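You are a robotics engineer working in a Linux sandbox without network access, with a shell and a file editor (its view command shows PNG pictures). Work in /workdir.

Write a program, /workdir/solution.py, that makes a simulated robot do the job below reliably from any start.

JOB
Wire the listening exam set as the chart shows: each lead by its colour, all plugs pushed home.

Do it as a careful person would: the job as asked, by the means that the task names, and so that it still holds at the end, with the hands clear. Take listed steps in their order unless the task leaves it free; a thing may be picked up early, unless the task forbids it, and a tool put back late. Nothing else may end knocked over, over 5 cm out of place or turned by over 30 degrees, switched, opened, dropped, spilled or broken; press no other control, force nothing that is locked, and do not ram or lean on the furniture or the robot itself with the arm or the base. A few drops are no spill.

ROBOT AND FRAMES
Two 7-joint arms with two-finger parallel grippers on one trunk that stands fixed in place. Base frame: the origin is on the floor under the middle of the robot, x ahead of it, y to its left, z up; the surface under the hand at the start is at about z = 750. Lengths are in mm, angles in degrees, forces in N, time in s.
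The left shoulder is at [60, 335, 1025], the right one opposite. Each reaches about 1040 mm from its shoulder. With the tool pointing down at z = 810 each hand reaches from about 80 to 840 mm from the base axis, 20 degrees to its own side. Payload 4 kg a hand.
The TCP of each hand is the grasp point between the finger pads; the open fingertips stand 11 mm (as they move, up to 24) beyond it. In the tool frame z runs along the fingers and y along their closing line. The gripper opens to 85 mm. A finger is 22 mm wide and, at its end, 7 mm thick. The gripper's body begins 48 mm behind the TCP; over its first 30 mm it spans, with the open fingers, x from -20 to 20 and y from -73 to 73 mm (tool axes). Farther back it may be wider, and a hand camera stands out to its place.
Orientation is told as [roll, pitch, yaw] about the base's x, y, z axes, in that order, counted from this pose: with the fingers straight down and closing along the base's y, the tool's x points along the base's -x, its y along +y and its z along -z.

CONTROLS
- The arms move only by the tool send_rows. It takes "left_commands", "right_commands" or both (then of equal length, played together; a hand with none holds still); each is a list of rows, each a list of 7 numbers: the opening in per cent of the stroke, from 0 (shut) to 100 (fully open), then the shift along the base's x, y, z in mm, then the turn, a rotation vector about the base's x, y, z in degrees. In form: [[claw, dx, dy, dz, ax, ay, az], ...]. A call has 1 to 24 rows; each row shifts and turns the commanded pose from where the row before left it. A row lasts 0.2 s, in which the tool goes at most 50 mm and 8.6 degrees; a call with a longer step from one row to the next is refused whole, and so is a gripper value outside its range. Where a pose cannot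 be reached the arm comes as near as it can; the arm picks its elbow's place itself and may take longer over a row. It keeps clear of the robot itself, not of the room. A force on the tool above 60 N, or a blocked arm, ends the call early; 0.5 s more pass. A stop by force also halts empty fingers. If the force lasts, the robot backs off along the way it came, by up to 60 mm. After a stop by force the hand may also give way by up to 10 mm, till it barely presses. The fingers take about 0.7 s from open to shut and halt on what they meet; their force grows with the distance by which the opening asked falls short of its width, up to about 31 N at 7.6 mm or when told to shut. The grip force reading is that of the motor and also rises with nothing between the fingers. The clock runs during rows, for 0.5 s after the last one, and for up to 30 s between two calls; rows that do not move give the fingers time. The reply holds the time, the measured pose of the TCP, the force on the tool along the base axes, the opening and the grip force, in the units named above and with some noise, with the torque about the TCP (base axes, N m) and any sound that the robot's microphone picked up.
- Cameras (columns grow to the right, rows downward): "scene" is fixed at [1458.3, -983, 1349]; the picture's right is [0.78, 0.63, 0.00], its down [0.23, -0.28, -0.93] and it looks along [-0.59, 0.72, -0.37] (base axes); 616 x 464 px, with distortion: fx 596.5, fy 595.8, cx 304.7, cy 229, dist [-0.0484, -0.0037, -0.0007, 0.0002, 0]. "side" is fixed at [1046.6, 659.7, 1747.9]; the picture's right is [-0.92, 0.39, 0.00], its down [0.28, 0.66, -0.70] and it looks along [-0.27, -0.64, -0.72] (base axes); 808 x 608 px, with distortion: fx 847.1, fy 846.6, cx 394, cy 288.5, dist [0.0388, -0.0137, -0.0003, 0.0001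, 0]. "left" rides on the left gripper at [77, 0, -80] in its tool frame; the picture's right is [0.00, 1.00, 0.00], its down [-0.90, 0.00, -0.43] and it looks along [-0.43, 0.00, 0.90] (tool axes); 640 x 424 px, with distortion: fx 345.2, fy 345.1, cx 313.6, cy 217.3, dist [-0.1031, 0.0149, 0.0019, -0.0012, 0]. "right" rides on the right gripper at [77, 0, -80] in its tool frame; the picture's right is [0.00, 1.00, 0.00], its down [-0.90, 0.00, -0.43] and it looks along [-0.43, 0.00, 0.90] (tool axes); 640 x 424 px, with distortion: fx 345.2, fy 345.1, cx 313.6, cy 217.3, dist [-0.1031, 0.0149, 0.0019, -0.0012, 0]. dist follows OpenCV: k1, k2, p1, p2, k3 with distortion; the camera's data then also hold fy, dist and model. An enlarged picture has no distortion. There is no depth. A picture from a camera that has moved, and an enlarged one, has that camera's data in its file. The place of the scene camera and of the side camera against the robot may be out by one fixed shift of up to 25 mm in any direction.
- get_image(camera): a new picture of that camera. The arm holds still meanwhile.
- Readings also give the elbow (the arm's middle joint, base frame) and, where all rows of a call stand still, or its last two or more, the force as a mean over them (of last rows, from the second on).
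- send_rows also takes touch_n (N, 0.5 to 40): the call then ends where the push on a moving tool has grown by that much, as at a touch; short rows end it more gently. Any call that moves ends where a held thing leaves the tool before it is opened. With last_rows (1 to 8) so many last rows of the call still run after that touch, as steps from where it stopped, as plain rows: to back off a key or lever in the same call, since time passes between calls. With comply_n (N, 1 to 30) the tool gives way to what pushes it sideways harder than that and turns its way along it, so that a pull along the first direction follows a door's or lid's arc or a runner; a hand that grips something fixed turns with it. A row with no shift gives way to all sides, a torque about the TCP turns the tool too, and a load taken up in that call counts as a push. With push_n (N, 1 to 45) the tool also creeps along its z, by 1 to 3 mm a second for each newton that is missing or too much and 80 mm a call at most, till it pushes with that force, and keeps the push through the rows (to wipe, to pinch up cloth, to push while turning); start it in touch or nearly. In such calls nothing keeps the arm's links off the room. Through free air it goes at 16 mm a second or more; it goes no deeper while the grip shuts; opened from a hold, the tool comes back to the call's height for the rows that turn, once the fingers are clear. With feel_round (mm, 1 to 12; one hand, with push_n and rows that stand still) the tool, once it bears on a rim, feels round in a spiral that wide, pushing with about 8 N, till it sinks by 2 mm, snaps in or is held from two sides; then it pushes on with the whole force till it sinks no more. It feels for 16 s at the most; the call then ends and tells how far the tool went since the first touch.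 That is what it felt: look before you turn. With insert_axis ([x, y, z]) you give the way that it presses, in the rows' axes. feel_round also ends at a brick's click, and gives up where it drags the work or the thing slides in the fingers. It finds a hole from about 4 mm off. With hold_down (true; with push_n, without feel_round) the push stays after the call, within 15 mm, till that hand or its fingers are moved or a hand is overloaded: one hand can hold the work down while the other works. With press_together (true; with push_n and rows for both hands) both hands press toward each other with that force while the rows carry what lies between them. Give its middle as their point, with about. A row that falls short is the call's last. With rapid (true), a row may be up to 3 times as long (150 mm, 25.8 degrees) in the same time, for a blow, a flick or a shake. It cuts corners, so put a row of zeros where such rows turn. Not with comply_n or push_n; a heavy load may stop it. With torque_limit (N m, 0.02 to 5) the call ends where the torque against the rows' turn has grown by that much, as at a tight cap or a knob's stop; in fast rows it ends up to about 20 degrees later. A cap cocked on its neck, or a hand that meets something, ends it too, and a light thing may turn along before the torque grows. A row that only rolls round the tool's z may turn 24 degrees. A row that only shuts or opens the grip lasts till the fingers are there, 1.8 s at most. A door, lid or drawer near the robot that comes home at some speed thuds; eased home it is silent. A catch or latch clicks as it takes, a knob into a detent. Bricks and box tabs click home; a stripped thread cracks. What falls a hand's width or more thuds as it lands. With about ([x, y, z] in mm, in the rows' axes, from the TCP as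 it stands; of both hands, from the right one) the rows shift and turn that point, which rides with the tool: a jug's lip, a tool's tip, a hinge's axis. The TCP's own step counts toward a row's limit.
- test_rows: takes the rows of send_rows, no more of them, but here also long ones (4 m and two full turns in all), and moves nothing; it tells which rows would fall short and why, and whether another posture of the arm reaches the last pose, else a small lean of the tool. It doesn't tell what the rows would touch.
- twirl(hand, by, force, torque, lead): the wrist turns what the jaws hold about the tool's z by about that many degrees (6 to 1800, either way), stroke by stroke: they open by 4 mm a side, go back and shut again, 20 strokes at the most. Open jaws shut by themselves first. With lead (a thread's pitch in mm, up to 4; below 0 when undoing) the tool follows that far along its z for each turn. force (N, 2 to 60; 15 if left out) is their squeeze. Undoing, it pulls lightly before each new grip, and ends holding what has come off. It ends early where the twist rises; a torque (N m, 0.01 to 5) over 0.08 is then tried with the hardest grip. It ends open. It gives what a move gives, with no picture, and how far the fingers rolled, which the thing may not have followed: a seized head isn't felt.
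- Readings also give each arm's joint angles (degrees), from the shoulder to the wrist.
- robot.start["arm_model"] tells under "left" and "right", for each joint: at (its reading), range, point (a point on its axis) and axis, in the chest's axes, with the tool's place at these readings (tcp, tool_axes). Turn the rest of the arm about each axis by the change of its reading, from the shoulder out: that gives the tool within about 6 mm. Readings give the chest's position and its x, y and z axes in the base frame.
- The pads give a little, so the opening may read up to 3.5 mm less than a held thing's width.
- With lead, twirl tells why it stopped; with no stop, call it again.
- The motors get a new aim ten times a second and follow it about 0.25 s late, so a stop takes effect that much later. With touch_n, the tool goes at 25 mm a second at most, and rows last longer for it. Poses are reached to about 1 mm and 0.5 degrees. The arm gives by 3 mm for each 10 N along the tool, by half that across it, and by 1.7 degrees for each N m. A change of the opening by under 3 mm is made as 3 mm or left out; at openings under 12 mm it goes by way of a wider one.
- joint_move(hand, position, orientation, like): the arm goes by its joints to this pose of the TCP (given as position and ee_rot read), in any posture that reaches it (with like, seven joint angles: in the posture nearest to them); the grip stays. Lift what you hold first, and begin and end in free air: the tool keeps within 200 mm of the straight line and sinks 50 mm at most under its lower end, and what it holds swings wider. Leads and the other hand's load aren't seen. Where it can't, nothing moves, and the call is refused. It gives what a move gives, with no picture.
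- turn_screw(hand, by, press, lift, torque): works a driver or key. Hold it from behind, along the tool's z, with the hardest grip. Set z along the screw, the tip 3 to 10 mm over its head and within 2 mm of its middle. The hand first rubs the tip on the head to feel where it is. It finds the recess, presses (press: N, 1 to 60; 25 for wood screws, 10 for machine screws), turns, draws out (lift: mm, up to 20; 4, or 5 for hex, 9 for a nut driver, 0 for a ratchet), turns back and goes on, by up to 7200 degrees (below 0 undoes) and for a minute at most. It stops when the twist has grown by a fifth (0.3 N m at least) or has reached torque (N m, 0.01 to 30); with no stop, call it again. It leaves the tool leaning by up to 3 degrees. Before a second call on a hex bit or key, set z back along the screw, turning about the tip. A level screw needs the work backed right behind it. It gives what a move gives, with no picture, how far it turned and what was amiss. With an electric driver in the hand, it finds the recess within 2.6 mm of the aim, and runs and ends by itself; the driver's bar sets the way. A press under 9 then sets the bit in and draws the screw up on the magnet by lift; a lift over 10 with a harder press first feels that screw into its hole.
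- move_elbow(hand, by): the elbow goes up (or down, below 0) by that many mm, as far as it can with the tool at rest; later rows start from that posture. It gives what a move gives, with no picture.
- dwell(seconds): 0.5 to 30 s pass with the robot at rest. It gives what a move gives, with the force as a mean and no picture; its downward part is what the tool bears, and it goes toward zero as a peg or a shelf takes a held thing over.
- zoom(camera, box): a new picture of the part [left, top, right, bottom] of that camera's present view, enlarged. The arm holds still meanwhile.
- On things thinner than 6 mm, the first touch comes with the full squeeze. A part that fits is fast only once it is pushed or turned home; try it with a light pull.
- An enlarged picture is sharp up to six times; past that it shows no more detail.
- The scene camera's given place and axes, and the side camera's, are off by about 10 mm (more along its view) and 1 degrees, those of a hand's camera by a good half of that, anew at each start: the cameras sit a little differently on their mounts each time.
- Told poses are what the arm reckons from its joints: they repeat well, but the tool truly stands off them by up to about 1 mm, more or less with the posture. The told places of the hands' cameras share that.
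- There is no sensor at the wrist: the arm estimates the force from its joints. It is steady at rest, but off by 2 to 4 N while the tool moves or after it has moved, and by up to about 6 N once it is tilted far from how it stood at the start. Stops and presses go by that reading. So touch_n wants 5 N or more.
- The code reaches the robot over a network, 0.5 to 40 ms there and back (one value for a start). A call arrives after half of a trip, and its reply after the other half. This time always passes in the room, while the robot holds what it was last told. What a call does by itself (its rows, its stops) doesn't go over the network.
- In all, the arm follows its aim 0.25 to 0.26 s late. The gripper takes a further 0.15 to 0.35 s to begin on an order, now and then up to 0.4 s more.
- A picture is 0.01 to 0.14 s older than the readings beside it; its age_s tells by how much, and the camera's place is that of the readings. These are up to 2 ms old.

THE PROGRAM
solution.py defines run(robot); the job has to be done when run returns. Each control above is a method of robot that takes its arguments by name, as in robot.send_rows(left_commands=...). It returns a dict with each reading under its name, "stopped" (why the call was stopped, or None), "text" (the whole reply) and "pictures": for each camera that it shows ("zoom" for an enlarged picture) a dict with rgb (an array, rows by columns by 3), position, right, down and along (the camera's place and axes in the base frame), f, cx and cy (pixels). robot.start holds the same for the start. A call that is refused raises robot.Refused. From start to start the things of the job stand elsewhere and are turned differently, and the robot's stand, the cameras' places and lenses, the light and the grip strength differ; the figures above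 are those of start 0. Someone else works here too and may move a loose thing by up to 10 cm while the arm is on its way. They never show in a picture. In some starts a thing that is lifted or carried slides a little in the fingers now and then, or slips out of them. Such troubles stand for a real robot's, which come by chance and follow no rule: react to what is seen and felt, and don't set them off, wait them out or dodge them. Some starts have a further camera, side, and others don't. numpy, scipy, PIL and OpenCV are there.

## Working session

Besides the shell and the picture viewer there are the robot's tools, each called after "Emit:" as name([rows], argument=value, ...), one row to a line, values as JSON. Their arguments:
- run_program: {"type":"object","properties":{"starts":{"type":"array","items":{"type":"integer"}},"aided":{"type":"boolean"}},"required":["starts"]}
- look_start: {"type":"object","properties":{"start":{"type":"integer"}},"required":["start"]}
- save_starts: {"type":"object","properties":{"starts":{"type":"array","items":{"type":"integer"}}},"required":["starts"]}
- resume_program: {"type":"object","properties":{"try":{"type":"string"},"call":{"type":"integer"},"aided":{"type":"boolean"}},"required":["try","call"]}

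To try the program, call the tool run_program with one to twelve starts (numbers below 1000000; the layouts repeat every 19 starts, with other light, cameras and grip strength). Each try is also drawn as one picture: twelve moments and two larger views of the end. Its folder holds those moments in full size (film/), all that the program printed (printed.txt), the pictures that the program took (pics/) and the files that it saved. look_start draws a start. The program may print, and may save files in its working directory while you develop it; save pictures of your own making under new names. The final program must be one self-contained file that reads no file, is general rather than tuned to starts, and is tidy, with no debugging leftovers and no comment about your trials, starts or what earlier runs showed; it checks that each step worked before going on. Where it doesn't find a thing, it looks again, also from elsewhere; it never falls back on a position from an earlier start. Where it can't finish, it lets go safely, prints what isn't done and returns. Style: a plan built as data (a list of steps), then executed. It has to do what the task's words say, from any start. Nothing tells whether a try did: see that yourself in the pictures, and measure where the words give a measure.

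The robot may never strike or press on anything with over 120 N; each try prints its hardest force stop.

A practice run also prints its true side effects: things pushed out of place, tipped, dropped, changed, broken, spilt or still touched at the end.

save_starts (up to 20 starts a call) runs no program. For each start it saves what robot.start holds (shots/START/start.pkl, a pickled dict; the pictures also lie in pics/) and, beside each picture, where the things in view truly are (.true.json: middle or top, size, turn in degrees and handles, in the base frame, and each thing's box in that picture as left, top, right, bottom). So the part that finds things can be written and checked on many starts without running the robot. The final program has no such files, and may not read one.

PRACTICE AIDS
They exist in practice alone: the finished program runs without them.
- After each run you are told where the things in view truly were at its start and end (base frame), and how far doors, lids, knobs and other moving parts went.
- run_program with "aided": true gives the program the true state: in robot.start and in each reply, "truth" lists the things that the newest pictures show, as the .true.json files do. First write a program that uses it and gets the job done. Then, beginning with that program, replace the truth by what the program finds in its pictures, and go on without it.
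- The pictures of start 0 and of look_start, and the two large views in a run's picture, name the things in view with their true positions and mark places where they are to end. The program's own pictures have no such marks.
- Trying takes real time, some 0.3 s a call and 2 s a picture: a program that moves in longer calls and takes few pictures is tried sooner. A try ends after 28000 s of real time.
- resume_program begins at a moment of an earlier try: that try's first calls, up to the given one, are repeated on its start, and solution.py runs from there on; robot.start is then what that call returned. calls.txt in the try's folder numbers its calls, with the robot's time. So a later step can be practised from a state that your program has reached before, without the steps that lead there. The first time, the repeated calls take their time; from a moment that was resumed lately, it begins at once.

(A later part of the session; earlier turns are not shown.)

Emit:
run_program(starts=[19,20,21,22,23,24,25,26], aided=true)

```text
start 19: the program ran to its end; ended at 78 s after 89 calls; force stops 0; side effects: none; picture: runs/007_start19/film.png
truly, at the start (base frame, mm): grey lead middle [744.0, -110.0, 757.0]; grey plug middle [744.0, -320.0, 761.0], turned -178.0 degrees; grey plug middle [744.0, 100.0, 761.0], turned -2.0 degrees; red lead middle [642.0, -85.0, 757.0]; red plug middle [642.0, -295.0, 761.0], turned -4.0 degrees; red plug middle [642.0, 125.0, 761.0], turned -108.0 degrees; yellow lead middle [812.0, -120.0, 757.0]; yellow plug middle [812.0, -330.0, 762.0], turned -95.0 degrees; yellow plug middle [812.0, 90.0, 761.0], turned -2.0 degrees; green lead middle [710.0, -75.0, 757.0]; green plug middle [710.0, -285.0, 761.0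], turned -8.0 degrees; green plug middle [710.0, 135.0, 762.0], turned -104.0 degrees; blue lead middle [778.0, -90.0, 757.0]; blue plug middle [778.0, -300.0, 761.0], turned -178.0 degrees; blue plug middle [778.0, 120.0, 761.0], turned -2.0 degrees; white lead middle [676.0, -125.0, 757.0]
truly, at the end (base frame, mm): grey lead middle [744.0, -110.0, 757.0]; grey plug middle [744.0, -320.0, 761.0], turned -178.0 degrees; grey plug middle [744.0, 100.0, 761.0], turned -2.0 degrees; red lead middle [646.0, -291.0, 778.0]; red plug middle [573.0, -441.0, 791.0], turned -133.0 degrees; red plug middle [571.0, -139.0, 791.0], turned 88.0 degrees; yellow lead middle [812.0, -120.0, 757.0]; yellow plug middle [812.0, -330.0, 762.0], turned -96.0 degrees; yellow plug middle [812.0, 90.0, 761.0], turned -2.0 degrees; green lead middle [710.0, -75.0, 757.0]; green plug middle [710.0, -285.0, 761.0], turned -8.0 degrees; green plug middle [710.0, 135.0, 762.0], turned -104.0 degrees; blue lead middle [778.0, -90.0, 757.0]; blue plug middle [778.0, -300.0, 761.0], turned -178.0 degrees; blue plug middle [778.0, 120.0, 761.0], turned -2.0 degrees; white lead middle [676.0, -125.0, 757.0]
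.1] 9.5 2.7  
push 47.0 left [620.4, -134.4, 805.7] [6.1, 2.2, -179.1] [31.0, -7.6, -6.3] 9.5 2.1  
push 47.8 left [620.1, -134.5, 805.8] [6.2, 2.4, -179.0] [31.1, -6.9, -6.3] 9.5 3.0  
push 48.5 left [618.4, -134.0, 805.6] [6.2, 2.4, -178.9] [31.1, -7.8, -5.3] 9.9 3.9  
push 49.2 left [607.9, -134.6, 806.0] [5.8, 1.4, -179.2] [26.0, -9.3, -3.6] 10.5 4.5  ['heard: snap']
other 49.2 right [556.5, -359.1, 838.7] [-0.1, 0.1, -179.9] [-14.6, 0.9, 36.3] 0.0 24.3  ['heard: snap']
back 50.4 left [608.7, -135.6, 805.1] [5.5, -0.3, 179.9] [4.4, 0.3, 1.9] 9.2 0.5  
[[589.0, -440.0, 791.0], [572.0, -139.0, 791.0]]
OFF 18.5 53.4 right [558.6, -359.3, 870.3] [-0.2, -0.3, -179.9] [-1.3, -0.7, 0.5] 0.0 24.7  
brace 58.4 left [555.5, -268.6, 839.2] [17.7, 0.0, 179.9] [-4.4, 3.3, 10.3] 0.0 23.2  
around 62.1 right [626.0, -441.7, 802.5] [0.1, 0.1, 179.9] [1.1, 0.9, 0.5] 9.9 1.0  
push 62.8 right [625.8, -442.0, 802.9] [0.1, 0.4, 179.9] [4.1, 0.6, -0.3] 9.9 0.3  
push 63.6 right [624.1, -442.0, 803.6] [0.1, 0.4, 179.9] [6.2, 0.0, -0.5] 9.9 0.5  
push 64.3 right [623.1, -441.3, 803.7] [0.1, 0.6, 179.9] [8.3, -0.2, -0.1] 9.9 0.7  
push 65.0 right [623.0, -441.4, 804.6] [0.1, 0.8, 179.8] [9.8, 0.2, -0.3] 9.9 0.5  
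push 65.8 right [622.5, -441.3, 804.6] [0.1, 1.0, 179.8] [11.5, 0.9, -0.2] 9.9 1.5  
push 66.5 right [622.2, -441.0, 804.5] [0.1, 1.3, 179.8] [14.3, 0.5, -0.9] 10.5 1.1  
push 67.2 right [621.8, -440.7, 804.8] [0.1, 1.5, 179.9] [18.7, 0.9, -3.1] 10.5 1.1  
push 68.0 right [621.5, -440.5, 804.8] [0.1, 1.7, 179.8] [21.4, 1.0, -2.9] 10.5 0.9  
push 68.7 right [620.2, -440.6, 804.8] [0.1, 1.8, 179.8] [22.3, 1.0, -5.3] 10.5 1.1  
push 69.5 right [620.1, -440.6, 804.8] [0.1, 2.1, 179.8] [25.8, 1.0, -6.4] 10.5 1.5  
push 70.9 right [614.8, -440.7, 804.6] [-0.3, 1.5, 179.9] [20.5, 0.2, -0.1] 7.5 8.3  
push 71.6 right [613.5, -440.8, 804.7] [-0.3, 1.6, 179.9] [21.8, 0.8, 0.0] 7.5 7.9  
push 72.4 right [613.2, -440.8, 804.8] [-0.3, 1.8, 179.9] [22.6, 0.8, -0.1] 7.5 8.2  
push 73.1 right [609.5, -440.8, 804.5] [-0.3, 1.6, 179.9] [20.8, 1.2, 0.0] 7.5 8.0  ['heard: snap']
other 73.1 left [558.7, -271.1, 839.1] [18.4, 0.0, 179.8] [-8.7, 6.2, 25.4] 0.0 23.4  ['heard: snap']
back 74.3 right [609.9, -441.0, 803.1] [-0.4, -0.4, 179.8] [-4.0, 2.1, 4.4] 7.5 7.1  
[[573.0, -441.0, 791.0], [571.0, -139.0, 791.0]]
OFF 2.3 76.8 right [612.5, -442.3, 862.0] [-0.1, 0.0, 179.8] [-1.5, 0.2, 0.7] 21.8 0.1  
OFF 22.8 78.5 left [558.6, -268.5, 866.4] [17.4, 0.0, 179.8] [-1.6, 0.8, 0.4] 0.0 23.3

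start 20: the program ran to its end; ended at 91 s after 102 calls; force stops 0; side effects: none; picture: runs/007_start20/film.png
truly, at the start (base frame, mm): grey lead middle [746.0, -110.0, 757.0]; grey plug middle [744.0, -320.0, 761.0], turned -179.0 degrees; grey plug middle [749.0, 100.0, 761.0], turned -3.0 degrees; red lead middle [645.0, -84.0, 757.0]; red plug middle [642.0, -294.0, 761.0], turned -5.0 degrees; red plug middle [647.0, 126.0, 761.0], turned -109.0 degrees; yellow lead middle [814.0, -121.0, 757.0]; yellow plug middle [812.0, -331.0, 762.0], turned -96.0 degrees; yellow plug middle [817.0, 89.0, 761.0], turned -3.0 degrees; green lead middle [713.0, -75.0, 757.0]; green plug middle [710.0, -285.0, 761.0], turned -9.0 degrees; green plug middle [715.0, 135.0, 762.0], turned -105.0 degrees; blue lead middle [781.0, -91.0, 757.0]; blue plug middle [778.0, -301.0, 761.0], turned -179.0 degrees; blue plug middle [783.0, 119.0, 761.0], turned -3.0 degrees; white lead middle [678.0, -124.0, 757.0]
truly, at the end (base frame, mm): grey lead middle [746.0, -110.0, 757.0]; grey plug middle [744.0, -320.0, 761.0], turned -179.0 degrees; grey plug middle [749.0, 100.0, 761.0], turned -3.0 degrees; red lead middle [645.0, -84.0, 757.0]; red plug middle [642.0, -294.0, 761.0], turned -5.0 degrees; red plug middle [647.0, 126.0, 761.0], turned -109.0 degrees; yellow lead middle [814.0, -121.0, 757.0]; yellow plug middle [812.0, -331.0, 762.0], turned -96.0 degrees; yellow plug middle [817.0, 89.0, 761.0], turned -3.0 degrees; green lead middle [713.0, -75.0, 757.0]; green plug middle [710.0, -285.0, 761.0], turned -9.0 degrees; green plug middle [715.0, 135.0, 762.0], turned -105.0 degrees; blue lead middle [781.0, -91.0, 757.0]; blue plug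 middle [778.0, -301.0, 761.0], turned -179.0 degrees; blue plug middle [783.0, 119.0, 761.0], turned -3.0 degrees; white lead middle [678.0, -124.0, 757.0]
right [532.6, -392.9, 1009.7] [5.8, -3.4, -63.1] [0.5, -0.5, -0.4] 22.0 0.0  
OFF 60.8 63.4 left [602.3, -134.1, 863.2] [6.0, 0.4, 179.4] [0.7, 1.2, 0.2] 22.0 0.0  
brace 68.6 left [554.6, -266.5, 838.8] [17.9, 0.0, 179.0] [-4.2, 3.5, 10.5] 0.0 27.3  
OFF 229.8 70.4 right [532.5, -394.6, 1008.8] [5.8, -3.5, -63.6] [-0.5, 0.1, -0.9] 22.0 0.0  
around 71.5 right [532.0, -394.3, 1009.5] [5.8, -3.5, -63.6] [-0.6, 0.2, -0.3] 10.0 0.0  
push 72.3 right [530.3, -394.4, 1009.0] [5.8, -3.5, -63.6] [-0.7, 0.8, -0.1] 10.0 0.1  
push 73.0 right [528.4, -393.8, 1009.0] [5.9, -3.5, -63.6] [0.3, 0.7, -0.5] 10.0 0.1  
push 73.8 right [526.2, -393.9, 1009.0] [5.9, -3.5, -63.6] [-0.3, 1.4, 0.2] 10.0 0.0  
push 74.7 right [524.4, -393.7, 1009.3] [5.9, -3.5, -63.6] [0.0, 0.9, -0.6] 10.0 0.1  
push 75.4 right [522.5, -393.6, 1008.4] [5.8, -3.5, -63.6] [0.1, -0.3, -0.6] 10.0 0.1  
push 76.1 right [520.3, -393.7, 1008.9] [5.9, -3.5, -63.6] [0.7, -0.3, -0.2] 10.0 0.1  
push 76.8 right [518.0, -394.3, 1009.5] [5.9, -3.5, -63.6] [0.4, -0.2, -1.4] 10.0 0.1  
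push 77.5 right [516.6, -394.4, 1009.0] [5.8, -3.5, -63.6] [0.8, -1.3, -1.5] 10.0 0.1  
push 78.2 right [514.7, -393.8, 1009.8] [5.9, -3.5, -63.6] [0.6, -0.7, -1.1] 10.0 0.1  
push 78.9 right [512.0, -394.3, 1008.8] [5.8, -3.5, -63.6] [0.2, -0.5, -1.0] 10.0 0.0  
push 79.6 right [510.2, -393.8, 1009.1] [5.8, -3.5, -63.6] [0.2, -0.6, -0.4] 10.0 0.1  
push 80.3 right [508.6, -393.9, 1009.1] [5.8, -3.5, -63.6] [1.1, -0.5, -1.7] 10.0 0.1  
push 81.0 right [506.6, -393.8, 1009.0] [5.9, -3.5, -63.6] [1.7, 0.4, 0.2] 10.0 0.0  
push 81.7 right [504.0, -393.6, 1009.4] [5.9, -3.5, -63.6] [-0.2, -0.8, -0.3] 10.0 0.1  
push 82.4 right [502.5, -394.0, 1008.8] [5.8, -3.5, -63.6] [0.0, -1.1, 0.2] 10.0 0.0  
push 83.1 right [500.6, -393.9, 1009.1] [5.9, -3.5, -63.6] [0.7, -0.5, -0.9] 10.0 0.1  
push 84.0 right [498.3, -393.8, 1009.2] [5.9, -3.5, -63.6] [1.5, -0.3, -0.6] 10.0 0.1  
push 84.7 right [496.2, -394.4, 1009.2] [5.9, -3.5, -63.6] [-0.2, 0.3, 0.6] 10.0 0.0  
push 85.3 right [494.1, -393.5, 1008.9] [5.9, -3.5, -63.6] [-0.8, 1.1, 0.0] 10.0 0.1  
push 86.0 right [492.7, -394.1, 1009.6] [5.9, -3.5, -63.6] [-0.4, 0.4, -2.0] 10.0 0.1  
other 86.0 left [556.7, -267.9, 838.7] [18.6, 0.0, 178.9] [-8.7, 5.9, 26.8] 0.0 27.2  
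back 87.2 right [507.4, -394.2, 1008.7] [5.8, -3.5, -63.7] [-1.1, 0.3, -0.9] 10.0 0.1  
[[642.0, -294.0, 761.0], [647.0, 126.0, 761.0]]
OFF 24.0 91.0 left [558.7, -266.0, 864.9] [17.9, 0.1, 179.4] [-1.1, 0.1, 1.5] 0.0 27.4

start 21: the program ran to its end; ended at 82 s after 93 calls; force stops 0; side effects: none; picture: runs/007_start21/film.png
truly, at the start (base frame, mm): grey lead middle [744.0, -110.0, 757.0]; grey plug middle [744.0, -320.0, 761.0], turned -178.0 degrees; grey plug middle [744.0, 100.0, 761.0], turned -2.0 degrees; red lead middle [642.0, -85.0, 757.0]; red plug middle [642.0, -295.0, 761.0], turned -4.0 degrees; red plug middle [642.0, 125.0, 761.0], turned -108.0 degrees; yellow lead middle [812.0, -120.0, 757.0]; yellow plug middle [812.0, -330.0, 762.0], turned -95.0 degrees; yellow plug middle [812.0, 90.0, 761.0], turned -2.0 degrees; green lead middle [710.0, -75.0, 757.0]; green plug middle [710.0, -285.0, 761.0], turned -8.0 degrees; green plug middle [710.0, 135.0, 762.0], turned -104.0 degrees; blue lead middle [778.0, -90.0, 757.0]; blue plug middle [778.0, -300.0, 761.0], turned -178.0 degrees; blue plug middle [778.0, 120.0, 761.0], turned -2.0 degrees; white lead middle [676.0, -125.0, 757.0]
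truly, at the end (base frame, mm): grey lead middle [744.0, -110.0, 757.0]; grey plug middle [744.0, -320.0, 761.0], turned -178.0 degrees; grey plug middle [744.0, 100.0, 761.0], turned -2.0 degrees; red lead middle [654.0, -290.0, 777.0]; red plug middle [575.0, -441.0, 791.0], turned 97.0 degrees; red plug middle [584.0, -139.0, 791.0], turned 80.0 degrees; yellow lead middle [812.0, -120.0, 757.0]; yellow plug middle [812.0, -330.0, 762.0], turned -100.0 degrees; yellow plug middle [812.0, 90.0, 761.0], turned -2.0 degrees; green lead middle [710.0, -75.0, 757.0]; green plug middle [710.0, -285.0, 761.0], turned -9.0 degrees; green plug middle [710.0, 135.0, 762.0], turned -103.0 degrees; blue lead middle [778.0, -90.0, 757.0]; blue plug middle [778.0, -300.0, 761.0], turned -178.0 degrees; blue plug middle [778.0, 120.0, 761.0], turned -2.0 degrees; white lead middle [676.0, -125.0, 757.0]
179.3] [26.0, -9.3, -3.0] 13.9 22.4  
push 50.7 left [601.1, -136.2, 807.9] [6.0, 1.0, -179.3] [25.7, -8.5, -3.0] 13.9 22.6  
push 51.4 left [599.8, -136.2, 807.9] [6.1, 1.0, -179.2] [26.1, -8.5, -3.5] 13.9 22.7  
push 52.2 left [598.0, -136.3, 808.3] [6.1, 1.1, -179.2] [26.7, -8.3, -3.6] 13.9 22.3  
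other 52.2 right [556.1, -359.3, 839.0] [0.0, -0.1, -179.9] [-18.3, 0.1, 38.1] 0.0 35.3  
back 53.3 left [598.1, -137.3, 807.1] [5.6, -0.7, 179.9] [4.2, -1.7, 2.0] 13.9 22.2  
[[589.0, -440.0, 791.0], [584.0, -139.0, 791.0]]
OFF 4.1 55.9 left [597.2, -131.0, 862.7] [5.3, -0.9, 179.9] [-1.1, -0.8, -0.4] 22.4 0.0  
OFF 19.3 56.8 right [558.5, -359.4, 869.8] [-0.2, -0.1, -179.9] [-0.2, 1.4, -0.2] 0.0 32.8  
OFF 2.2 60.5 left [553.7, -267.3, 866.0] [17.8, 0.0, 180.0] [0.1, -0.6, 0.6] 0.0 36.1  
brace 62.4 left [555.3, -268.0, 839.4] [18.0, 0.0, 179.8] [-4.0, 4.7, 12.2] 0.0 36.6  
around 65.8 right [626.6, -441.1, 801.9] [0.1, 0.1, 179.8] [0.9, 0.5, -0.6] 9.9 0.4  
push 66.5 right [624.9, -441.0, 802.9] [0.1, 0.1, 179.8] [0.9, 0.9, -0.4] 9.9 0.1  
push 67.3 right [624.5, -440.9, 803.2] [0.1, 0.4, 179.8] [5.0, 1.1, -2.0] 9.9 0.4  
push 68.0 right [624.2, -440.7, 803.1] [0.1, 0.6, 179.8] [7.1, 1.5, -1.7] 9.9 0.3  
push 68.7 right [623.5, -440.5, 803.9] [0.1, 0.8, 179.8] [8.9, 1.2, -2.1] 9.9 0.7  
push 69.4 right [623.3, -440.6, 804.4] [0.2, 1.0, 179.8] [11.2, 2.0, -1.9] 9.9 0.5  
push 70.2 right [622.8, -440.4, 804.5] [0.1, 1.3, 179.8] [14.5, 1.4, -3.0] 9.9 0.6  
push 70.9 right [622.5, -440.4, 804.5] [0.2, 1.4, 179.8] [17.5, 0.9, -3.3] 9.9 0.4  
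push 71.6 right [622.1, -440.6, 804.5] [0.2, 1.7, 179.8] [21.7, 0.0, -3.7] 9.9 1.1  
push 72.4 right [621.9, -440.6, 804.6] [0.2, 2.0, 179.8] [24.3, 0.6, -5.5] 9.9 0.7  
push 73.1 right [621.6, -440.6, 804.7] [0.3, 2.2, 179.8] [26.7, 0.4, -6.2] 9.9 0.8  
push 73.8 right [615.5, -441.7, 804.7] [0.3, 1.7, 179.7] [21.1, -0.1, -4.7] 9.9 0.5  
push 74.5 right [615.2, -441.6, 804.8] [0.3, 1.9, 179.7] [22.8, -0.2, -4.7] 9.9 0.3  
push 75.3 right [612.7, -441.7, 804.5] [0.2, 1.8, 179.7] [21.1, -0.7, -4.8] 9.9 0.4  
push 76.0 right [609.9, -441.7, 804.7] [0.2, 1.8, 179.7] [19.9, -1.4, -3.3] 9.9 0.6  ['heard: snap']
other 76.0 left [558.8, -270.7, 839.3] [18.8, 0.0, 179.7] [-7.6, 6.0, 26.5] 0.0 35.9  ['heard: snap']
back 77.2 right [612.9, -441.2, 801.5] [0.1, 0.0, 179.8] [0.2, -0.6, -0.2] 9.9 0.1  
[[575.0, -441.0, 791.0], [584.0, -139.0, 791.0]]
OFF 25.7 81.7 left [558.5, -267.9, 863.8] [17.4, 0.0, 179.7] [0.3, 1.2, 0.3] 0.0 35.6

start 22: the program ran to its end; ended at 86 s after 99 calls; force stops 0; side effects: none; picture: runs/007_start22/film.png
truly, at the start (base frame, mm): grey lead middle [797.0, -61.0, 757.0]; grey plug middle [798.0, -271.0, 761.0], turned -178.0 degrees; grey plug middle [797.0, 149.0, 761.0], turned -2.0 degrees; red lead middle [695.0, -37.0, 757.0]; red plug middle [696.0, -247.0, 761.0], turned -4.0 degrees; red plug middle [694.0, 173.0, 761.0], turned -108.0 degrees; yellow lead middle [865.0, -71.0, 757.0]; yellow plug middle [866.0, -281.0, 762.0], turned -95.0 degrees; yellow plug middle [865.0, 139.0, 761.0], turned -2.0 degrees; green lead middle [763.0, -27.0, 757.0]; green plug middle [764.0, -237.0, 761.0], turned -8.0 degrees; green plug middle [762.0, 183.0, 762.0], turned -104.0 degrees; blue lead middle [831.0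, -41.0, 757.0]; blue plug middle [832.0, -251.0, 761.0], turned -178.0 degrees; blue plug middle [830.0, 169.0, 761.0], turned -2.0 degrees; white lead middle [729.0, -77.0, 757.0]
truly, at the end (base frame, mm): grey lead middle [797.0, -61.0, 757.0]; grey plug middle [798.0, -272.0, 761.0], turned -178.0 degrees; grey plug middle [797.0, 149.0, 761.0], turned -2.0 degrees; red lead middle [730.0, -220.0, 761.0]; red plug middle [659.0, -402.0, 760.0], turned 137.0 degrees; red plug middle [685.0, -27.0, 762.0], turned 38.0 degrees; yellow lead middle [865.0, -71.0, 757.0]; yellow plug middle [866.0, -281.0, 762.0], turned -101.0 degrees; yellow plug middle [865.0, 139.0, 761.0], turned -2.0 degrees; green lead middle [763.0, -27.0, 757.0]; green plug middle [764.0, -237.0, 761.0], turned -111.0 degrees; green plug middle [762.0, 183.0, 762.0], turned -85.0 degrees; blue lead middle [831.0, -41.0, 757.0]; blue plug middle [832.0, -251.0, 761.0], turned -178.0 degrees; blue plug middle [830.0, 169.0, 761.0], turned -2.0 degrees; white lead middle [729.0, -77.0, 757.0]
.1] [0.6, -1.5, 1.9] 8.4 0.0  
[[659.0, -402.0, 760.0], [685.0, -27.0, 762.0]]
OFF 20.0 57.5 right [612.8, -312.5, 869.1] [0.0, -0.1, -180.0] [0.4, -0.9, 0.4] 0.0 27.0  
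brace 62.9 left [610.5, -220.7, 839.2] [19.6, 0.0, 180.0] [-4.6, 1.6, 11.2] 0.0 30.2  
OFF 2.0 65.2 right [681.2, -394.7, 802.6] [0.1, -0.1, -179.5] [0.4, 0.2, 0.4] 22.1 0.1  
around 66.3 right [681.2, -394.0, 802.3] [0.1, -0.1, -179.5] [0.3, -0.1, 1.9] 10.1 0.0  
push 67.1 right [678.6, -394.7, 801.7] [0.1, -0.1, -179.5] [0.2, -0.1, 1.9] 10.1 0.0  
push 68.0 right [677.0, -394.5, 802.4] [0.1, -0.1, -179.5] [-0.4, -0.3, 1.0] 10.1 0.1  
push 69.4 right [675.1, -394.0, 802.2] [0.1, -0.1, -179.5] [0.8, -0.9, 0.0] 10.1 0.0  
push 70.2 right [672.1, -394.2, 802.0] [0.1, -0.1, -179.5] [0.0, 0.0, -0.4] 10.1 0.1  
push 70.9 right [670.9, -394.9, 801.9] [0.1, -0.1, -179.5] [0.5, -1.9, -1.5] 10.1 0.0  
push 71.6 right [669.3, -394.3, 801.7] [0.1, -0.1, -179.5] [0.9, -0.1, 0.2] 10.1 0.1  
push 72.3 right [666.9, -394.1, 801.6] [0.1, -0.1, -179.5] [1.0, 0.3, -0.2] 10.1 0.0  
push 73.1 right [665.1, -394.6, 802.2] [0.1, -0.1, -179.5] [0.8, -0.3, -0.1] 10.1 0.1  
push 73.8 right [663.1, -394.0, 801.6] [0.1, -0.1, -179.5] [-0.3, -0.9, -0.1] 10.1 0.1  
push 74.5 right [660.9, -394.2, 802.2] [0.1, -0.1, -179.5] [0.8, -0.4, -0.5] 10.1 0.0  
push 75.3 right [658.9, -393.9, 802.0] [0.1, -0.1, -179.5] [1.3, -0.3, 0.6] 10.1 0.0  
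push 76.0 right [656.8, -394.3, 802.3] [0.1, -0.1, -179.5] [0.4, -0.3, 2.1] 10.1 0.1  
push 76.7 right [655.2, -394.6, 801.7] [0.1, -0.1, -179.5] [-0.3, -1.4, 2.5] 10.1 0.1  
push 77.5 right [653.3, -394.1, 801.5] [0.1, -0.1, -179.5] [0.1, -1.2, 1.0] 10.1 0.0  
push 78.2 right [651.2, -394.6, 801.6] [0.1, -0.1, -179.5] [0.8, -0.6, 0.3] 10.1 0.1  
push 78.9 right [649.0, -394.5, 801.7] [0.1, -0.1, -179.5] [-0.4, -2.2, -0.7] 10.1 0.0  
push 79.6 right [646.5, -394.4, 802.2] [0.1, -0.1, -179.5] [0.9, -1.2, -0.6] 10.1 0.2  
push 80.4 right [644.6, -394.6, 801.9] [0.1, -0.1, -179.6] [-0.1, -0.9, 1.0] 10.1 0.1  
push 81.1 right [643.0, -394.0, 801.9] [0.1, -0.1, -179.5] [0.4, -1.6, 0.8] 10.1 0.0  
push 81.8 right [640.8, -394.3, 802.1] [0.1, -0.1, -179.5] [0.4, -0.7, 0.2] 10.1 0.1  
other 81.8 left [612.6, -221.7, 839.1] [20.2, 0.0, 179.8] [-8.8, 6.9, 25.2] 0.0 30.2  
back 83.0 right [655.8, -394.0, 801.8] [0.1, -0.1, -179.5] [-0.7, -0.4, -0.2] 10.1 0.1  
[[659.0, -402.0, 760.0], [685.0, -27.0, 762.0]]
OFF 26.0 86.0 left [613.1, -219.8, 863.2] [19.4, 0.0, -179.6] [0.0, -0.3, 0.3] 0.0 30.9

start 23: the program ran to its end; ended at 81 s after 99 calls; force stops 0; side effects: none; picture: runs/007_start23/film.png
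truly, at the start (base frame, mm): grey lead middle [794.0, -110.0, 757.0]; grey plug middle [794.0, -320.0, 761.0], turned -178.0 degrees; grey plug middle [794.0, 100.0, 761.0], turned -2.0 degrees; red lead middle [692.0, -85.0, 757.0]; red plug middle [692.0, -295.0, 761.0], turned -4.0 degrees; red plug middle [692.0, 125.0, 761.0], turned -108.0 degrees; yellow lead middle [862.0, -120.0, 757.0]; yellow plug middle [862.0, -330.0, 762.0], turned -95.0 degrees; yellow plug middle [862.0, 90.0, 761.0], turned -2.0 degrees; green lead middle [760.0, -75.0, 757.0]; green plug middle [760.0, -285.0, 761.0], turned -8.0 degrees; green plug middle [760.0, 135.0, 762.0], turned -104.0 degrees; blue lead middle [828.0, -90.0, 757.0]; blue plug middle [828.0, -300.0, 761.0], turned -178.0 degrees; blue plug middle [828.0, 120.0, 761.0], turned -2.0 degrees; white lead middle [726.0, -125.0, 757.0]
truly, at the end (base frame, mm): grey lead middle [794.0, -110.0, 757.0]; grey plug middle [794.0, -320.0, 761.0], turned -178.0 degrees; grey plug middle [794.0, 100.0, 761.0], turned -2.0 degrees; red lead middle [735.0, -272.0, 763.0]; red plug middle [656.0, -447.0, 760.0], turned 139.0 degrees; red plug middle [655.0, -130.0, 766.0], turned 83.0 degrees; yellow lead middle [862.0, -120.0, 757.0]; yellow plug middle [862.0, -330.0, 762.0], turned -113.0 degrees; yellow plug middle [862.0, 90.0, 761.0], turned -3.0 degrees; green lead middle [760.0, -75.0, 757.0]; green plug middle [760.0, -285.0, 761.0], turned -73.0 degrees; green plug middle [760.0, 135.0, 762.0], turned -70.0 degrees; blue lead middle [828.0, -90.0, 757.0]; blue plug middle [828.0, -300.0, 761.0], turned -178.0 degrees; blue plug middle [828.0, 120.0, 761.0], turned -2.0 degrees; white lead middle [726.0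, -125.0, 757.0]
359.9, 839.4] [0.0, 0.1, -179.7] [-16.0, -0.8, 34.8] 0.0 32.2  
back 50.8 left [651.3, -133.6, 803.1] [18.3, -0.2, 179.9] [-1.5, 0.4, 0.4] 8.4 0.0  
[[656.0, -447.0, 760.0], [655.0, -130.0, 766.0]]
OFF 20.0 53.9 right [609.9, -359.6, 869.7] [-0.1, 0.1, -179.6] [-0.2, -0.9, 0.0] 0.0 30.7  
brace 59.4 left [606.8, -264.4, 838.1] [26.8, 0.1, 179.9] [-4.7, 3.6, 11.1] 0.0 33.9  
around 62.7 right [676.8, -441.6, 802.8] [-0.2, 0.0, 179.8] [-1.2, -0.4, 1.3] 10.0 0.0  
push 63.4 right [674.7, -442.0, 803.0] [-0.2, 0.0, 179.8] [0.0, -0.2, 1.3] 10.0 0.0  
push 64.1 right [672.6, -441.1, 803.1] [-0.2, 0.0, 179.8] [0.3, -0.1, 1.1] 10.0 0.1  
push 64.8 right [670.8, -441.4, 803.4] [-0.2, 0.0, 179.8] [0.6, -0.1, 0.3] 10.0 0.1  
push 65.5 right [668.8, -441.7, 803.3] [-0.2, 0.0, 179.8] [0.5, -0.1, 0.6] 10.0 0.1  
push 66.2 right [667.0, -441.8, 802.9] [-0.2, 0.0, 179.8] [0.9, -0.2, 0.8] 10.0 0.1  
push 66.9 right [665.2, -441.9, 802.9] [-0.2, 0.0, 179.8] [0.3, -0.1, 1.6] 10.0 0.0  
push 67.7 right [662.9, -441.9, 803.4] [-0.2, 0.0, 179.8] [1.5, -0.9, 1.1] 10.0 0.0  
push 68.3 right [660.6, -441.2, 803.3] [-0.2, 0.0, 179.8] [1.3, -0.8, 1.3] 10.0 0.1  
push 69.0 right [658.8, -441.3, 803.9] [-0.2, 0.0, 179.8] [1.7, -0.9, 0.8] 10.0 0.1  
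push 69.8 right [657.3, -441.6, 803.2] [-0.2, 0.0, 179.8] [1.8, -0.8, 0.7] 10.0 0.1  
push 70.5 right [654.5, -441.6, 802.9] [-0.2, 0.0, 179.8] [1.8, -0.9, 1.0] 10.0 0.1  
push 71.2 right [652.9, -441.3, 802.8] [-0.2, 0.0, 179.8] [1.9, -0.4, 1.2] 10.0 0.0  
push 71.9 right [650.7, -441.4, 803.6] [-0.2, 0.0, 179.8] [1.7, -0.5, 1.4] 10.0 0.1  
push 72.6 right [648.6, -441.0, 803.3] [-0.2, 0.0, 179.8] [1.2, -0.3, 1.3] 10.0 0.1  
push 73.3 right [646.6, -441.6, 803.7] [-0.2, 0.0, 179.8] [0.7, -0.2, 1.6] 10.0 0.1  
push 74.0 right [644.5, -441.1, 803.4] [-0.2, 0.0, 179.8] [0.8, -0.1, 1.9] 10.0 0.0  
push 74.7 right [642.8, -441.3, 803.7] [-0.2, 0.0, 179.8] [0.8, -0.4, 1.6] 10.0 0.0  
push 75.4 right [641.0, -441.8, 803.2] [-0.2, 0.0, 179.8] [1.2, -0.3, 0.9] 10.0 0.1  
push 76.1 right [639.3, -441.8, 803.2] [-0.2, 0.0, 179.8] [1.2, -0.5, 0.7] 10.0 0.1  
push 76.8 right [636.8, -441.8, 802.7] [-0.2, 0.0, 179.8] [1.4, -0.4, 0.2] 10.0 0.1  
other 76.8 left [609.8, -266.0, 838.0] [27.4, 0.0, 179.9] [-9.8, 7.9, 24.9] 0.0 34.2  
back 78.0 right [651.9, -441.5, 802.8] [-0.2, 0.0, 179.8] [-1.1, -0.3, 0.5] 10.0 0.0  
[[656.0, -447.0, 760.0], [655.0, -130.0, 766.0]]
OFF 24.7 81.1 left [608.9, -264.1, 863.4] [26.3, -0.2, -179.6] [-0.9, 0.5, 0.8] 0.0 33.6

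start 24: the program ran to its end; ended at 85 s after 99 calls; force stops 0; side effects: none; picture: runs/007_start24/film.png
truly, at the start (base frame, mm): grey lead middle [794.0, -10.0, 757.0]; grey plug middle [794.0, -220.0, 761.0], turned -178.0 degrees; grey plug middle [794.0, 200.0, 761.0], turned -2.0 degrees; red lead middle [692.0, 15.0, 757.0]; red plug middle [692.0, -195.0, 761.0], turned -4.0 degrees; red plug middle [692.0, 225.0, 761.0], turned -108.0 degrees; yellow lead middle [862.0, -20.0, 757.0]; yellow plug middle [862.0, -230.0, 762.0], turned -95.0 degrees; yellow plug middle [862.0, 190.0, 761.0], turned -2.0 degrees; green lead middle [760.0, 25.0, 757.0]; green plug middle [760.0, -185.0, 761.0], turned -8.0 degrees; green plug middle [760.0, 235.0, 762.0], turned -104.0 degrees; blue lead middle [828.0, 10.0, 757.0]; blue plug middle [828.0, -200.0, 761.0], turned -178.0 degrees; blue plug middle [828.0, 220.0, 761.0], turned -2.0 degrees; white lead middle [726.0, -25.0, 757.0]
truly, at the end (base frame, mm): grey lead middle [794.0, -10.0, 757.0]; grey plug middle [794.0, -220.0, 761.0], turned -178.0 degrees; grey plug middle [794.0, 200.0, 761.0], turned -2.0 degrees; red lead middle [733.0, -175.0, 764.0]; red plug middle [652.0, -348.0, 760.0], turned 138.0 degrees; red plug middle [655.0, -28.0, 766.0], turned 80.0 degrees; yellow lead middle [862.0, -20.0, 757.0]; yellow plug middle [862.0, -230.0, 762.0], turned -100.0 degrees; yellow plug middle [862.0, 190.0, 761.0], turned -3.0 degrees; green lead middle [760.0, 25.0, 757.0]; green plug middle [760.0, -185.0, 761.0], turned -118.0 degrees; green plug middle [760.0, 235.0, 762.0], turned -90.0 degrees; blue lead middle [828.0, 10.0, 757.0]; blue plug middle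 [828.0, -200.0, 761.0], turned -178.0 degrees; blue plug middle [828.0, 220.0, 761.0], turned -2.0 degrees; white lead middle [726.0, -25.0, 757.0]
53.9 right [605.7, -259.3, 838.5] [0.0, -0.1, -179.8] [-19.2, -1.3, 35.4] 0.0 21.9  
back 55.0 left [650.7, -37.9, 802.6] [0.5, -0.4, -179.7] [0.6, 1.9, -1.6] 9.1 0.1  
[[652.0, -348.0, 760.0], [655.0, -28.0, 766.0]]
OFF 20.3 57.9 right [609.3, -259.8, 868.5] [0.0, 0.0, -179.9] [1.0, 0.0, -1.7] 0.0 21.7  
brace 62.8 left [606.0, -170.7, 839.2] [10.4, -0.1, 179.8] [-2.9, 3.9, 8.5] 0.0 21.1  
around 66.2 right [676.3, -341.9, 802.4] [0.0, 0.1, 179.6] [-1.9, 0.1, -1.2] 9.9 0.0  
push 66.9 right [674.4, -341.4, 802.1] [0.0, 0.2, 179.5] [-1.6, -0.8, -2.3] 9.9 0.0  
push 67.6 right [672.0, -341.6, 801.6] [0.0, 0.1, 179.6] [-0.9, -0.2, -1.7] 9.9 0.1  
push 68.3 right [670.0, -341.8, 801.7] [0.0, 0.1, 179.6] [-1.6, -0.9, -1.4] 9.9 0.2  
push 69.0 right [668.3, -341.9, 802.5] [0.0, 0.2, 179.5] [-2.2, -0.5, -2.3] 9.9 0.0  
push 69.7 right [666.1, -341.9, 802.2] [0.0, 0.1, 179.6] [-2.2, -0.4, -2.2] 9.9 0.0  
push 70.4 right [664.5, -341.5, 802.1] [0.0, 0.2, 179.6] [-1.5, -0.8, -1.7] 9.9 0.1  
push 71.1 right [662.8, -341.6, 802.0] [0.0, 0.2, 179.6] [-1.5, -0.8, -2.1] 9.9 0.0  
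push 71.8 right [659.7, -341.7, 802.3] [0.0, 0.1, 179.6] [-1.2, 0.9, -1.8] 9.9 0.0  
push 72.5 right [658.1, -341.7, 801.9] [0.0, 0.1, 179.6] [-1.6, -0.4, -1.3] 9.9 0.1  
push 73.2 right [656.4, -341.0, 802.7] [0.0, 0.1, 179.5] [-1.3, -1.1, -1.9] 9.9 0.0  
push 74.0 right [654.4, -340.9, 802.4] [0.0, 0.1, 179.5] [-1.9, -0.8, -1.8] 9.9 0.1  
push 74.7 right [651.7, -341.5, 802.2] [0.0, 0.2, 179.5] [-1.2, -0.4, -1.1] 9.9 0.0  
push 75.5 right [649.8, -341.6, 801.8] [0.0, 0.2, 179.5] [-0.5, 0.8, -1.0] 9.9 0.0  
push 76.2 right [648.3, -341.9, 802.6] [0.0, 0.2, 179.5] [-1.3, 1.1, -1.1] 9.9 0.0  
push 76.9 right [646.3, -341.6, 802.0] [0.0, 0.1, 179.6] [-0.7, 0.8, -1.6] 9.9 0.1  
push 77.6 right [644.0, -341.6, 801.7] [0.0, 0.1, 179.6] [-0.4, 1.5, -1.3] 9.9 0.0  
push 78.3 right [642.4, -341.2, 802.4] [0.0, 0.1, 179.5] [0.1, 0.7, -0.5] 9.9 0.0  
push 79.0 right [640.1, -341.1, 801.9] [0.0, 0.1, 179.6] [1.0, 1.0, -0.8] 9.9 0.1  
push 79.8 right [638.2, -341.6, 802.5] [0.0, 0.2, 179.5] [-0.1, 0.8, -0.8] 9.9 0.0  
push 80.5 right [636.6, -341.4, 802.2] [0.0, 0.2, 179.6] [0.5, 0.7, 0.0] 9.9 0.0  
other 80.5 left [608.3, -172.0, 839.0] [10.9, -0.1, 179.7] [-9.2, 7.9, 24.5] 0.0 20.7  
back 81.6 right [651.0, -341.4, 802.0] [0.0, 0.1, 179.6] [-1.7, -0.2, -0.8] 9.9 0.2  
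[[652.0, -348.0, 760.0], [655.0, -28.0, 766.0]]
OFF 23.6 85.3 left [609.1, -170.7, 865.4] [10.2, -0.1, 179.9] [0.1, 2.2, -1.2] 0.0 21.0

start 25: the program ran to its end; ended at 85 s after 99 calls; force stops 0; side effects: none; picture: runs/007_start25/film.png
truly, at the start (base frame, mm): grey lead middle [744.0, -60.0, 757.0]; grey plug middle [744.0, -270.0, 761.0], turned -178.0 degrees; grey plug middle [744.0, 150.0, 761.0], turned -2.0 degrees; red lead middle [642.0, -35.0, 757.0]; red plug middle [642.0, -245.0, 761.0], turned -4.0 degrees; red plug middle [642.0, 175.0, 761.0], turned -108.0 degrees; yellow lead middle [812.0, -70.0, 757.0]; yellow plug middle [812.0, -280.0, 762.0], turned -95.0 degrees; yellow plug middle [812.0, 140.0, 761.0], turned -2.0 degrees; green lead middle [710.0, -25.0, 757.0]; green plug middle [710.0, -235.0, 761.0], turned -8.0 degrees; green plug middle [710.0, 185.0, 762.0], turned -104.0 degrees; blue lead middle [778.0, -40.0, 757.0]; blue plug middle [778.0, -250.0, 761.0], turned -178.0 degrees; blue plug middle [778.0, 170.0, 761.0], turned -2.0 degrees; white lead middle [676.0, -75.0, 757.0]
truly, at the end (base frame, mm): grey lead middle [744.0, -60.0, 757.0]; grey plug middle [744.0, -270.0, 761.0], turned -178.0 degrees; grey plug middle [744.0, 150.0, 761.0], turned -2.0 degrees; red lead middle [684.0, -224.0, 763.0]; red plug middle [599.0, -398.0, 760.0], turned 137.0 degrees; red plug middle [626.0, -51.0, 766.0], turned 50.0 degrees; yellow lead middle [812.0, -70.0, 757.0]; yellow plug middle [812.0, -280.0, 762.0], turned -100.0 degrees; yellow plug middle [812.0, 140.0, 761.0], turned -2.0 degrees; green lead middle [710.0, -25.0, 757.0]; green plug middle [710.0, -235.0, 761.0], turned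 -8.0 degrees; green plug middle [710.0, 185.0, 762.0], turned -98.0 degrees; blue lead middle [778.0, -40.0, 757.0]; blue plug middle [778.0, -250.0, 761.0], turned -178.0 degrees; blue plug middle [778.0, 170.0, 761.0], turned -2.0 degrees; white lead middle [676.0, -75.0, 757.0]
309.1, 839.8] [0.1, -0.2, -179.9] [-17.0, -2.9, 36.5] 0.0 26.1  
back 54.2 left [601.3, -87.4, 802.6] [0.1, -0.1, -179.6] [-1.0, 1.2, -0.6] 8.8 0.0  
[[599.0, -398.0, 760.0], [626.0, -51.0, 766.0]]
OFF 20.0 58.0 right [558.6, -310.0, 870.0] [0.1, -0.3, -179.9] [1.9, -1.5, -0.6] 0.0 25.6  
brace 62.8 left [556.0, -221.1, 839.3] [9.7, 0.2, 179.6] [-4.4, 4.3, 11.7] 0.0 28.2  
around 66.4 right [626.2, -392.1, 802.5] [-0.1, 0.2, 179.6] [0.1, 0.3, -0.3] 10.0 0.1  
push 67.1 right [624.2, -391.7, 803.1] [-0.1, 0.2, 179.6] [2.3, 0.0, -1.4] 10.0 0.0  
push 67.8 right [621.8, -391.2, 802.4] [-0.1, 0.2, 179.6] [1.1, -0.3, -1.1] 10.0 0.1  
push 68.5 right [619.7, -391.7, 803.1] [-0.1, 0.2, 179.5] [1.8, 0.3, -1.8] 10.0 0.1  
push 69.2 right [617.8, -391.6, 803.0] [0.0, 0.2, 179.6] [1.8, 0.4, -0.3] 10.0 0.1  
push 69.9 right [615.9, -391.6, 802.9] [-0.1, 0.2, 179.5] [1.6, 0.6, -0.2] 10.0 0.0  
push 70.6 right [614.5, -391.8, 802.5] [-0.1, 0.2, 179.6] [0.7, 0.3, 0.7] 10.0 0.0  
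push 71.3 right [612.6, -391.6, 802.2] [-0.1, 0.2, 179.6] [1.9, 0.5, 0.0] 10.0 0.0  
push 72.0 right [610.2, -391.7, 803.0] [-0.1, 0.2, 179.6] [1.8, 0.8, -0.6] 10.0 0.0  
push 72.7 right [608.0, -391.5, 802.3] [-0.1, 0.2, 179.6] [0.5, 0.2, -0.8] 10.0 0.0  
push 73.5 right [605.9, -391.7, 803.0] [-0.1, 0.2, 179.6] [0.5, -0.5, -1.7] 10.0 0.0  
push 74.2 right [604.2, -391.6, 802.6] [-0.1, 0.2, 179.5] [0.4, 0.6, -3.2] 10.0 0.0  
push 74.8 right [602.4, -391.9, 803.1] [-0.1, 0.2, 179.5] [1.5, 1.2, -1.6] 10.0 0.1  
push 75.6 right [600.4, -391.7, 802.7] [-0.1, 0.2, 179.6] [2.1, 1.2, -0.7] 10.0 0.2  
push 76.3 right [598.4, -391.2, 802.3] [-0.1, 0.2, 179.6] [1.1, 0.4, -0.6] 10.0 0.1  
push 77.0 right [595.9, -392.0, 802.3] [-0.1, 0.2, 179.5] [0.9, -0.3, -0.9] 10.0 0.1  
push 77.7 right [594.1, -391.5, 802.5] [-0.1, 0.2, 179.5] [2.5, 0.2, -1.0] 10.0 0.1  
push 78.4 right [591.9, -391.2, 802.2] [-0.1, 0.2, 179.6] [0.5, -1.3, -1.2] 10.0 0.1  
push 79.1 right [589.9, -391.6, 802.1] [-0.1, 0.2, 179.5] [1.6, -0.4, -0.3] 10.0 0.1  
push 79.8 right [587.6, -391.9, 802.1] [-0.1, 0.2, 179.5] [1.6, -0.4, -0.9] 10.0 0.1  
push 80.5 right [586.0, -391.8, 802.2] [-0.1, 0.2, 179.6] [-0.3, -1.1, -0.5] 10.0 0.0  
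other 80.5 left [558.1, -222.7, 839.2] [10.1, 0.2, 179.5] [-9.0, 8.2, 27.0] 0.0 29.3  
back 81.6 right [601.2, -392.0, 802.0] [-0.1, 0.1, 179.6] [0.4, 0.8, 0.2] 10.0 0.0  
[[599.0, -398.0, 760.0], [626.0, -51.0, 766.0]]
OFF 22.3 85.2 left [559.6, -221.3, 867.0] [9.8, -0.2, 180.0] [-0.2, -0.1, -0.8] 0.0 29.5

start 26: the program ran to its end; ended at 83 s after 99 calls; force stops 0; side effects: none; picture: runs/007_start26/film.png
truly, at the start (base frame, mm): grey lead middle [744.0, -110.0, 757.0]; grey plug middle [744.0, -320.0, 761.0], turned -178.0 degrees; grey plug middle [744.0, 100.0, 761.0], turned -2.0 degrees; red lead middle [642.0, -85.0, 757.0]; red plug middle [642.0, -295.0, 761.0], turned -4.0 degrees; red plug middle [642.0, 125.0, 761.0], turned -108.0 degrees; yellow lead middle [812.0, -120.0, 757.0]; yellow plug middle [812.0, -330.0, 762.0], turned -95.0 degrees; yellow plug middle [812.0, 90.0, 761.0], turned -2.0 degrees; green lead middle [710.0, -75.0, 757.0]; green plug middle [710.0, -285.0, 761.0], turned -8.0 degrees; green plug middle [710.0, 135.0, 762.0], turned -104.0 degrees; blue lead middle [778.0, -90.0, 757.0]; blue plug middle [778.0, -300.0, 761.0], turned -178.0 degrees; blue plug middle [778.0, 120.0, 761.0], turned -2.0 degrees; white lead middle [676.0, -125.0, 757.0]
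truly, at the end (base frame, mm): grey lead middle [744.0, -110.0, 757.0]; grey plug middle [744.0, -320.0, 761.0], turned -178.0 degrees; grey plug middle [744.0, 100.0, 761.0], turned -2.0 degrees; red lead middle [684.0, -274.0, 764.0]; red plug middle [604.0, -449.0, 760.0], turned 139.0 degrees; red plug middle [604.0, -129.0, 766.0], turned 79.0 degrees; yellow lead middle [812.0, -120.0, 757.0]; yellow plug middle [812.0, -330.0, 762.0], turned -113.0 degrees; yellow plug middle [812.0, 90.0, 761.0], turned -3.0 degrees; green lead middle [710.0, -75.0, 757.0]; green plug middle [710.0, -285.0, 761.0], turned -170.0 degrees; green plug middle [710.0, 135.0, 762.0], turned -75.0 degrees; blue lead middle [778.0, -90.0, 757.0]; blue plug middle [778.0, -300.0, 761.0], turned -178.0 degrees; blue plug middle [778.0, 120.0, 761.0], turned -2.0 degrees; white lead middle [676.0, -125.0, 757.0]
6] [0.1, -0.2, 179.9] [-16.7, 0.2, 37.3] 0.0 24.2  
back 53.5 left [600.7, -136.9, 802.7] [5.7, -0.2, 179.9] [-1.5, -1.7, 0.1] 9.1 0.1  
[[604.0, -449.0, 760.0], [604.0, -129.0, 766.0]]
OFF 19.3 56.4 right [558.8, -360.0, 869.5] [0.0, -0.3, 179.9] [-0.4, 1.3, -0.3] 0.0 24.3  
brace 61.5 left [556.0, -268.2, 839.1] [17.9, -0.1, 179.7] [-4.1, 1.8, 9.3] 0.0 25.6  
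around 64.8 right [626.1, -440.8, 802.6] [0.0, -0.3, 179.9] [-0.9, 1.3, -0.7] 10.1 0.1  
push 65.6 right [624.2, -440.4, 803.3] [0.0, -0.3, 179.9] [-1.6, 0.8, 0.3] 10.1 0.0  
push 66.3 right [622.5, -440.4, 802.9] [0.0, -0.3, 179.9] [1.4, -0.7, -1.6] 10.1 0.0  
push 67.0 right [620.8, -440.9, 803.2] [0.0, -0.3, 179.9] [0.5, 1.1, -0.2] 10.1 0.0  
push 67.7 right [618.9, -440.8, 803.0] [0.0, -0.3, 179.9] [-0.1, 0.7, -1.2] 10.1 0.1  
push 68.4 right [617.1, -440.4, 802.9] [0.0, -0.2, 179.9] [-0.3, 0.2, -0.2] 10.1 0.0  
push 69.1 right [614.9, -440.9, 803.2] [0.0, -0.3, 179.9] [-0.1, -0.2, -0.7] 10.1 0.1  
push 69.8 right [612.7, -440.9, 802.7] [0.0, -0.3, 179.9] [-0.7, 0.7, -0.1] 10.1 0.2  
push 70.5 right [611.0, -440.4, 803.2] [0.0, -0.3, 179.9] [-0.1, -0.3, -0.3] 10.1 0.0  
push 71.2 right [608.9, -440.3, 802.6] [0.0, -0.3, 179.9] [0.1, 1.3, -1.1] 10.1 0.0  
push 72.0 right [606.3, -440.8, 802.1] [0.0, -0.3, 179.9] [-1.1, 1.1, -1.6] 10.1 0.0  
push 72.7 right [604.5, -440.4, 802.9] [0.0, -0.3, 179.9] [0.4, 0.1, -1.2] 10.1 0.0  
push 73.4 right [602.8, -440.5, 803.0] [0.0, -0.3, 179.9] [0.5, 1.2, 0.6] 10.1 0.0  
push 74.1 right [601.1, -440.3, 802.7] [0.0, -0.3, 179.9] [0.2, -0.6, 0.1] 10.1 0.0  
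push 74.8 right [598.0, -440.5, 802.4] [0.0, -0.3, 179.9] [0.4, -0.1, -1.4] 10.1 0.1  
push 75.5 right [596.1, -440.7, 803.1] [0.0, -0.3, 179.9] [-1.4, 0.3, -0.4] 10.1 0.2  
push 76.2 right [594.5, -440.4, 803.1] [0.0, -0.3, 179.9] [0.6, 0.6, -1.0] 10.1 0.0  
push 76.9 right [592.5, -440.4, 802.8] [0.0, -0.3, 179.9] [-2.5, 0.3, -1.1] 10.1 0.0  
push 77.6 right [590.7, -440.0, 803.2] [0.0, -0.3, 179.9] [-1.1, 1.0, -1.2] 10.1 0.0  
push 78.3 right [588.8, -440.9, 802.7] [0.0, -0.3, 179.9] [-0.8, 1.1, -0.7] 10.1 0.0  
push 79.0 right [586.8, -440.7, 803.4] [0.0, -0.3, 179.9] [-1.8, 0.9, -0.6] 10.1 0.0  
other 79.0 left [558.6, -269.9, 839.0] [18.6, 0.0, 179.8] [-7.4, 4.9, 23.9] 0.0 25.7  
back 80.2 right [601.7, -440.3, 802.8] [0.0, -0.3, 179.9] [-2.0, 0.5, 0.3] 10.1 0.0  
[[604.0, -449.0, 760.0], [604.0, -129.0, 766.0]]
OFF 23.5 83.1 left [559.2, -267.9, 865.6] [17.9, 0.0, 179.8] [-1.5, -1.1, -0.1] 0.0 25.6
```

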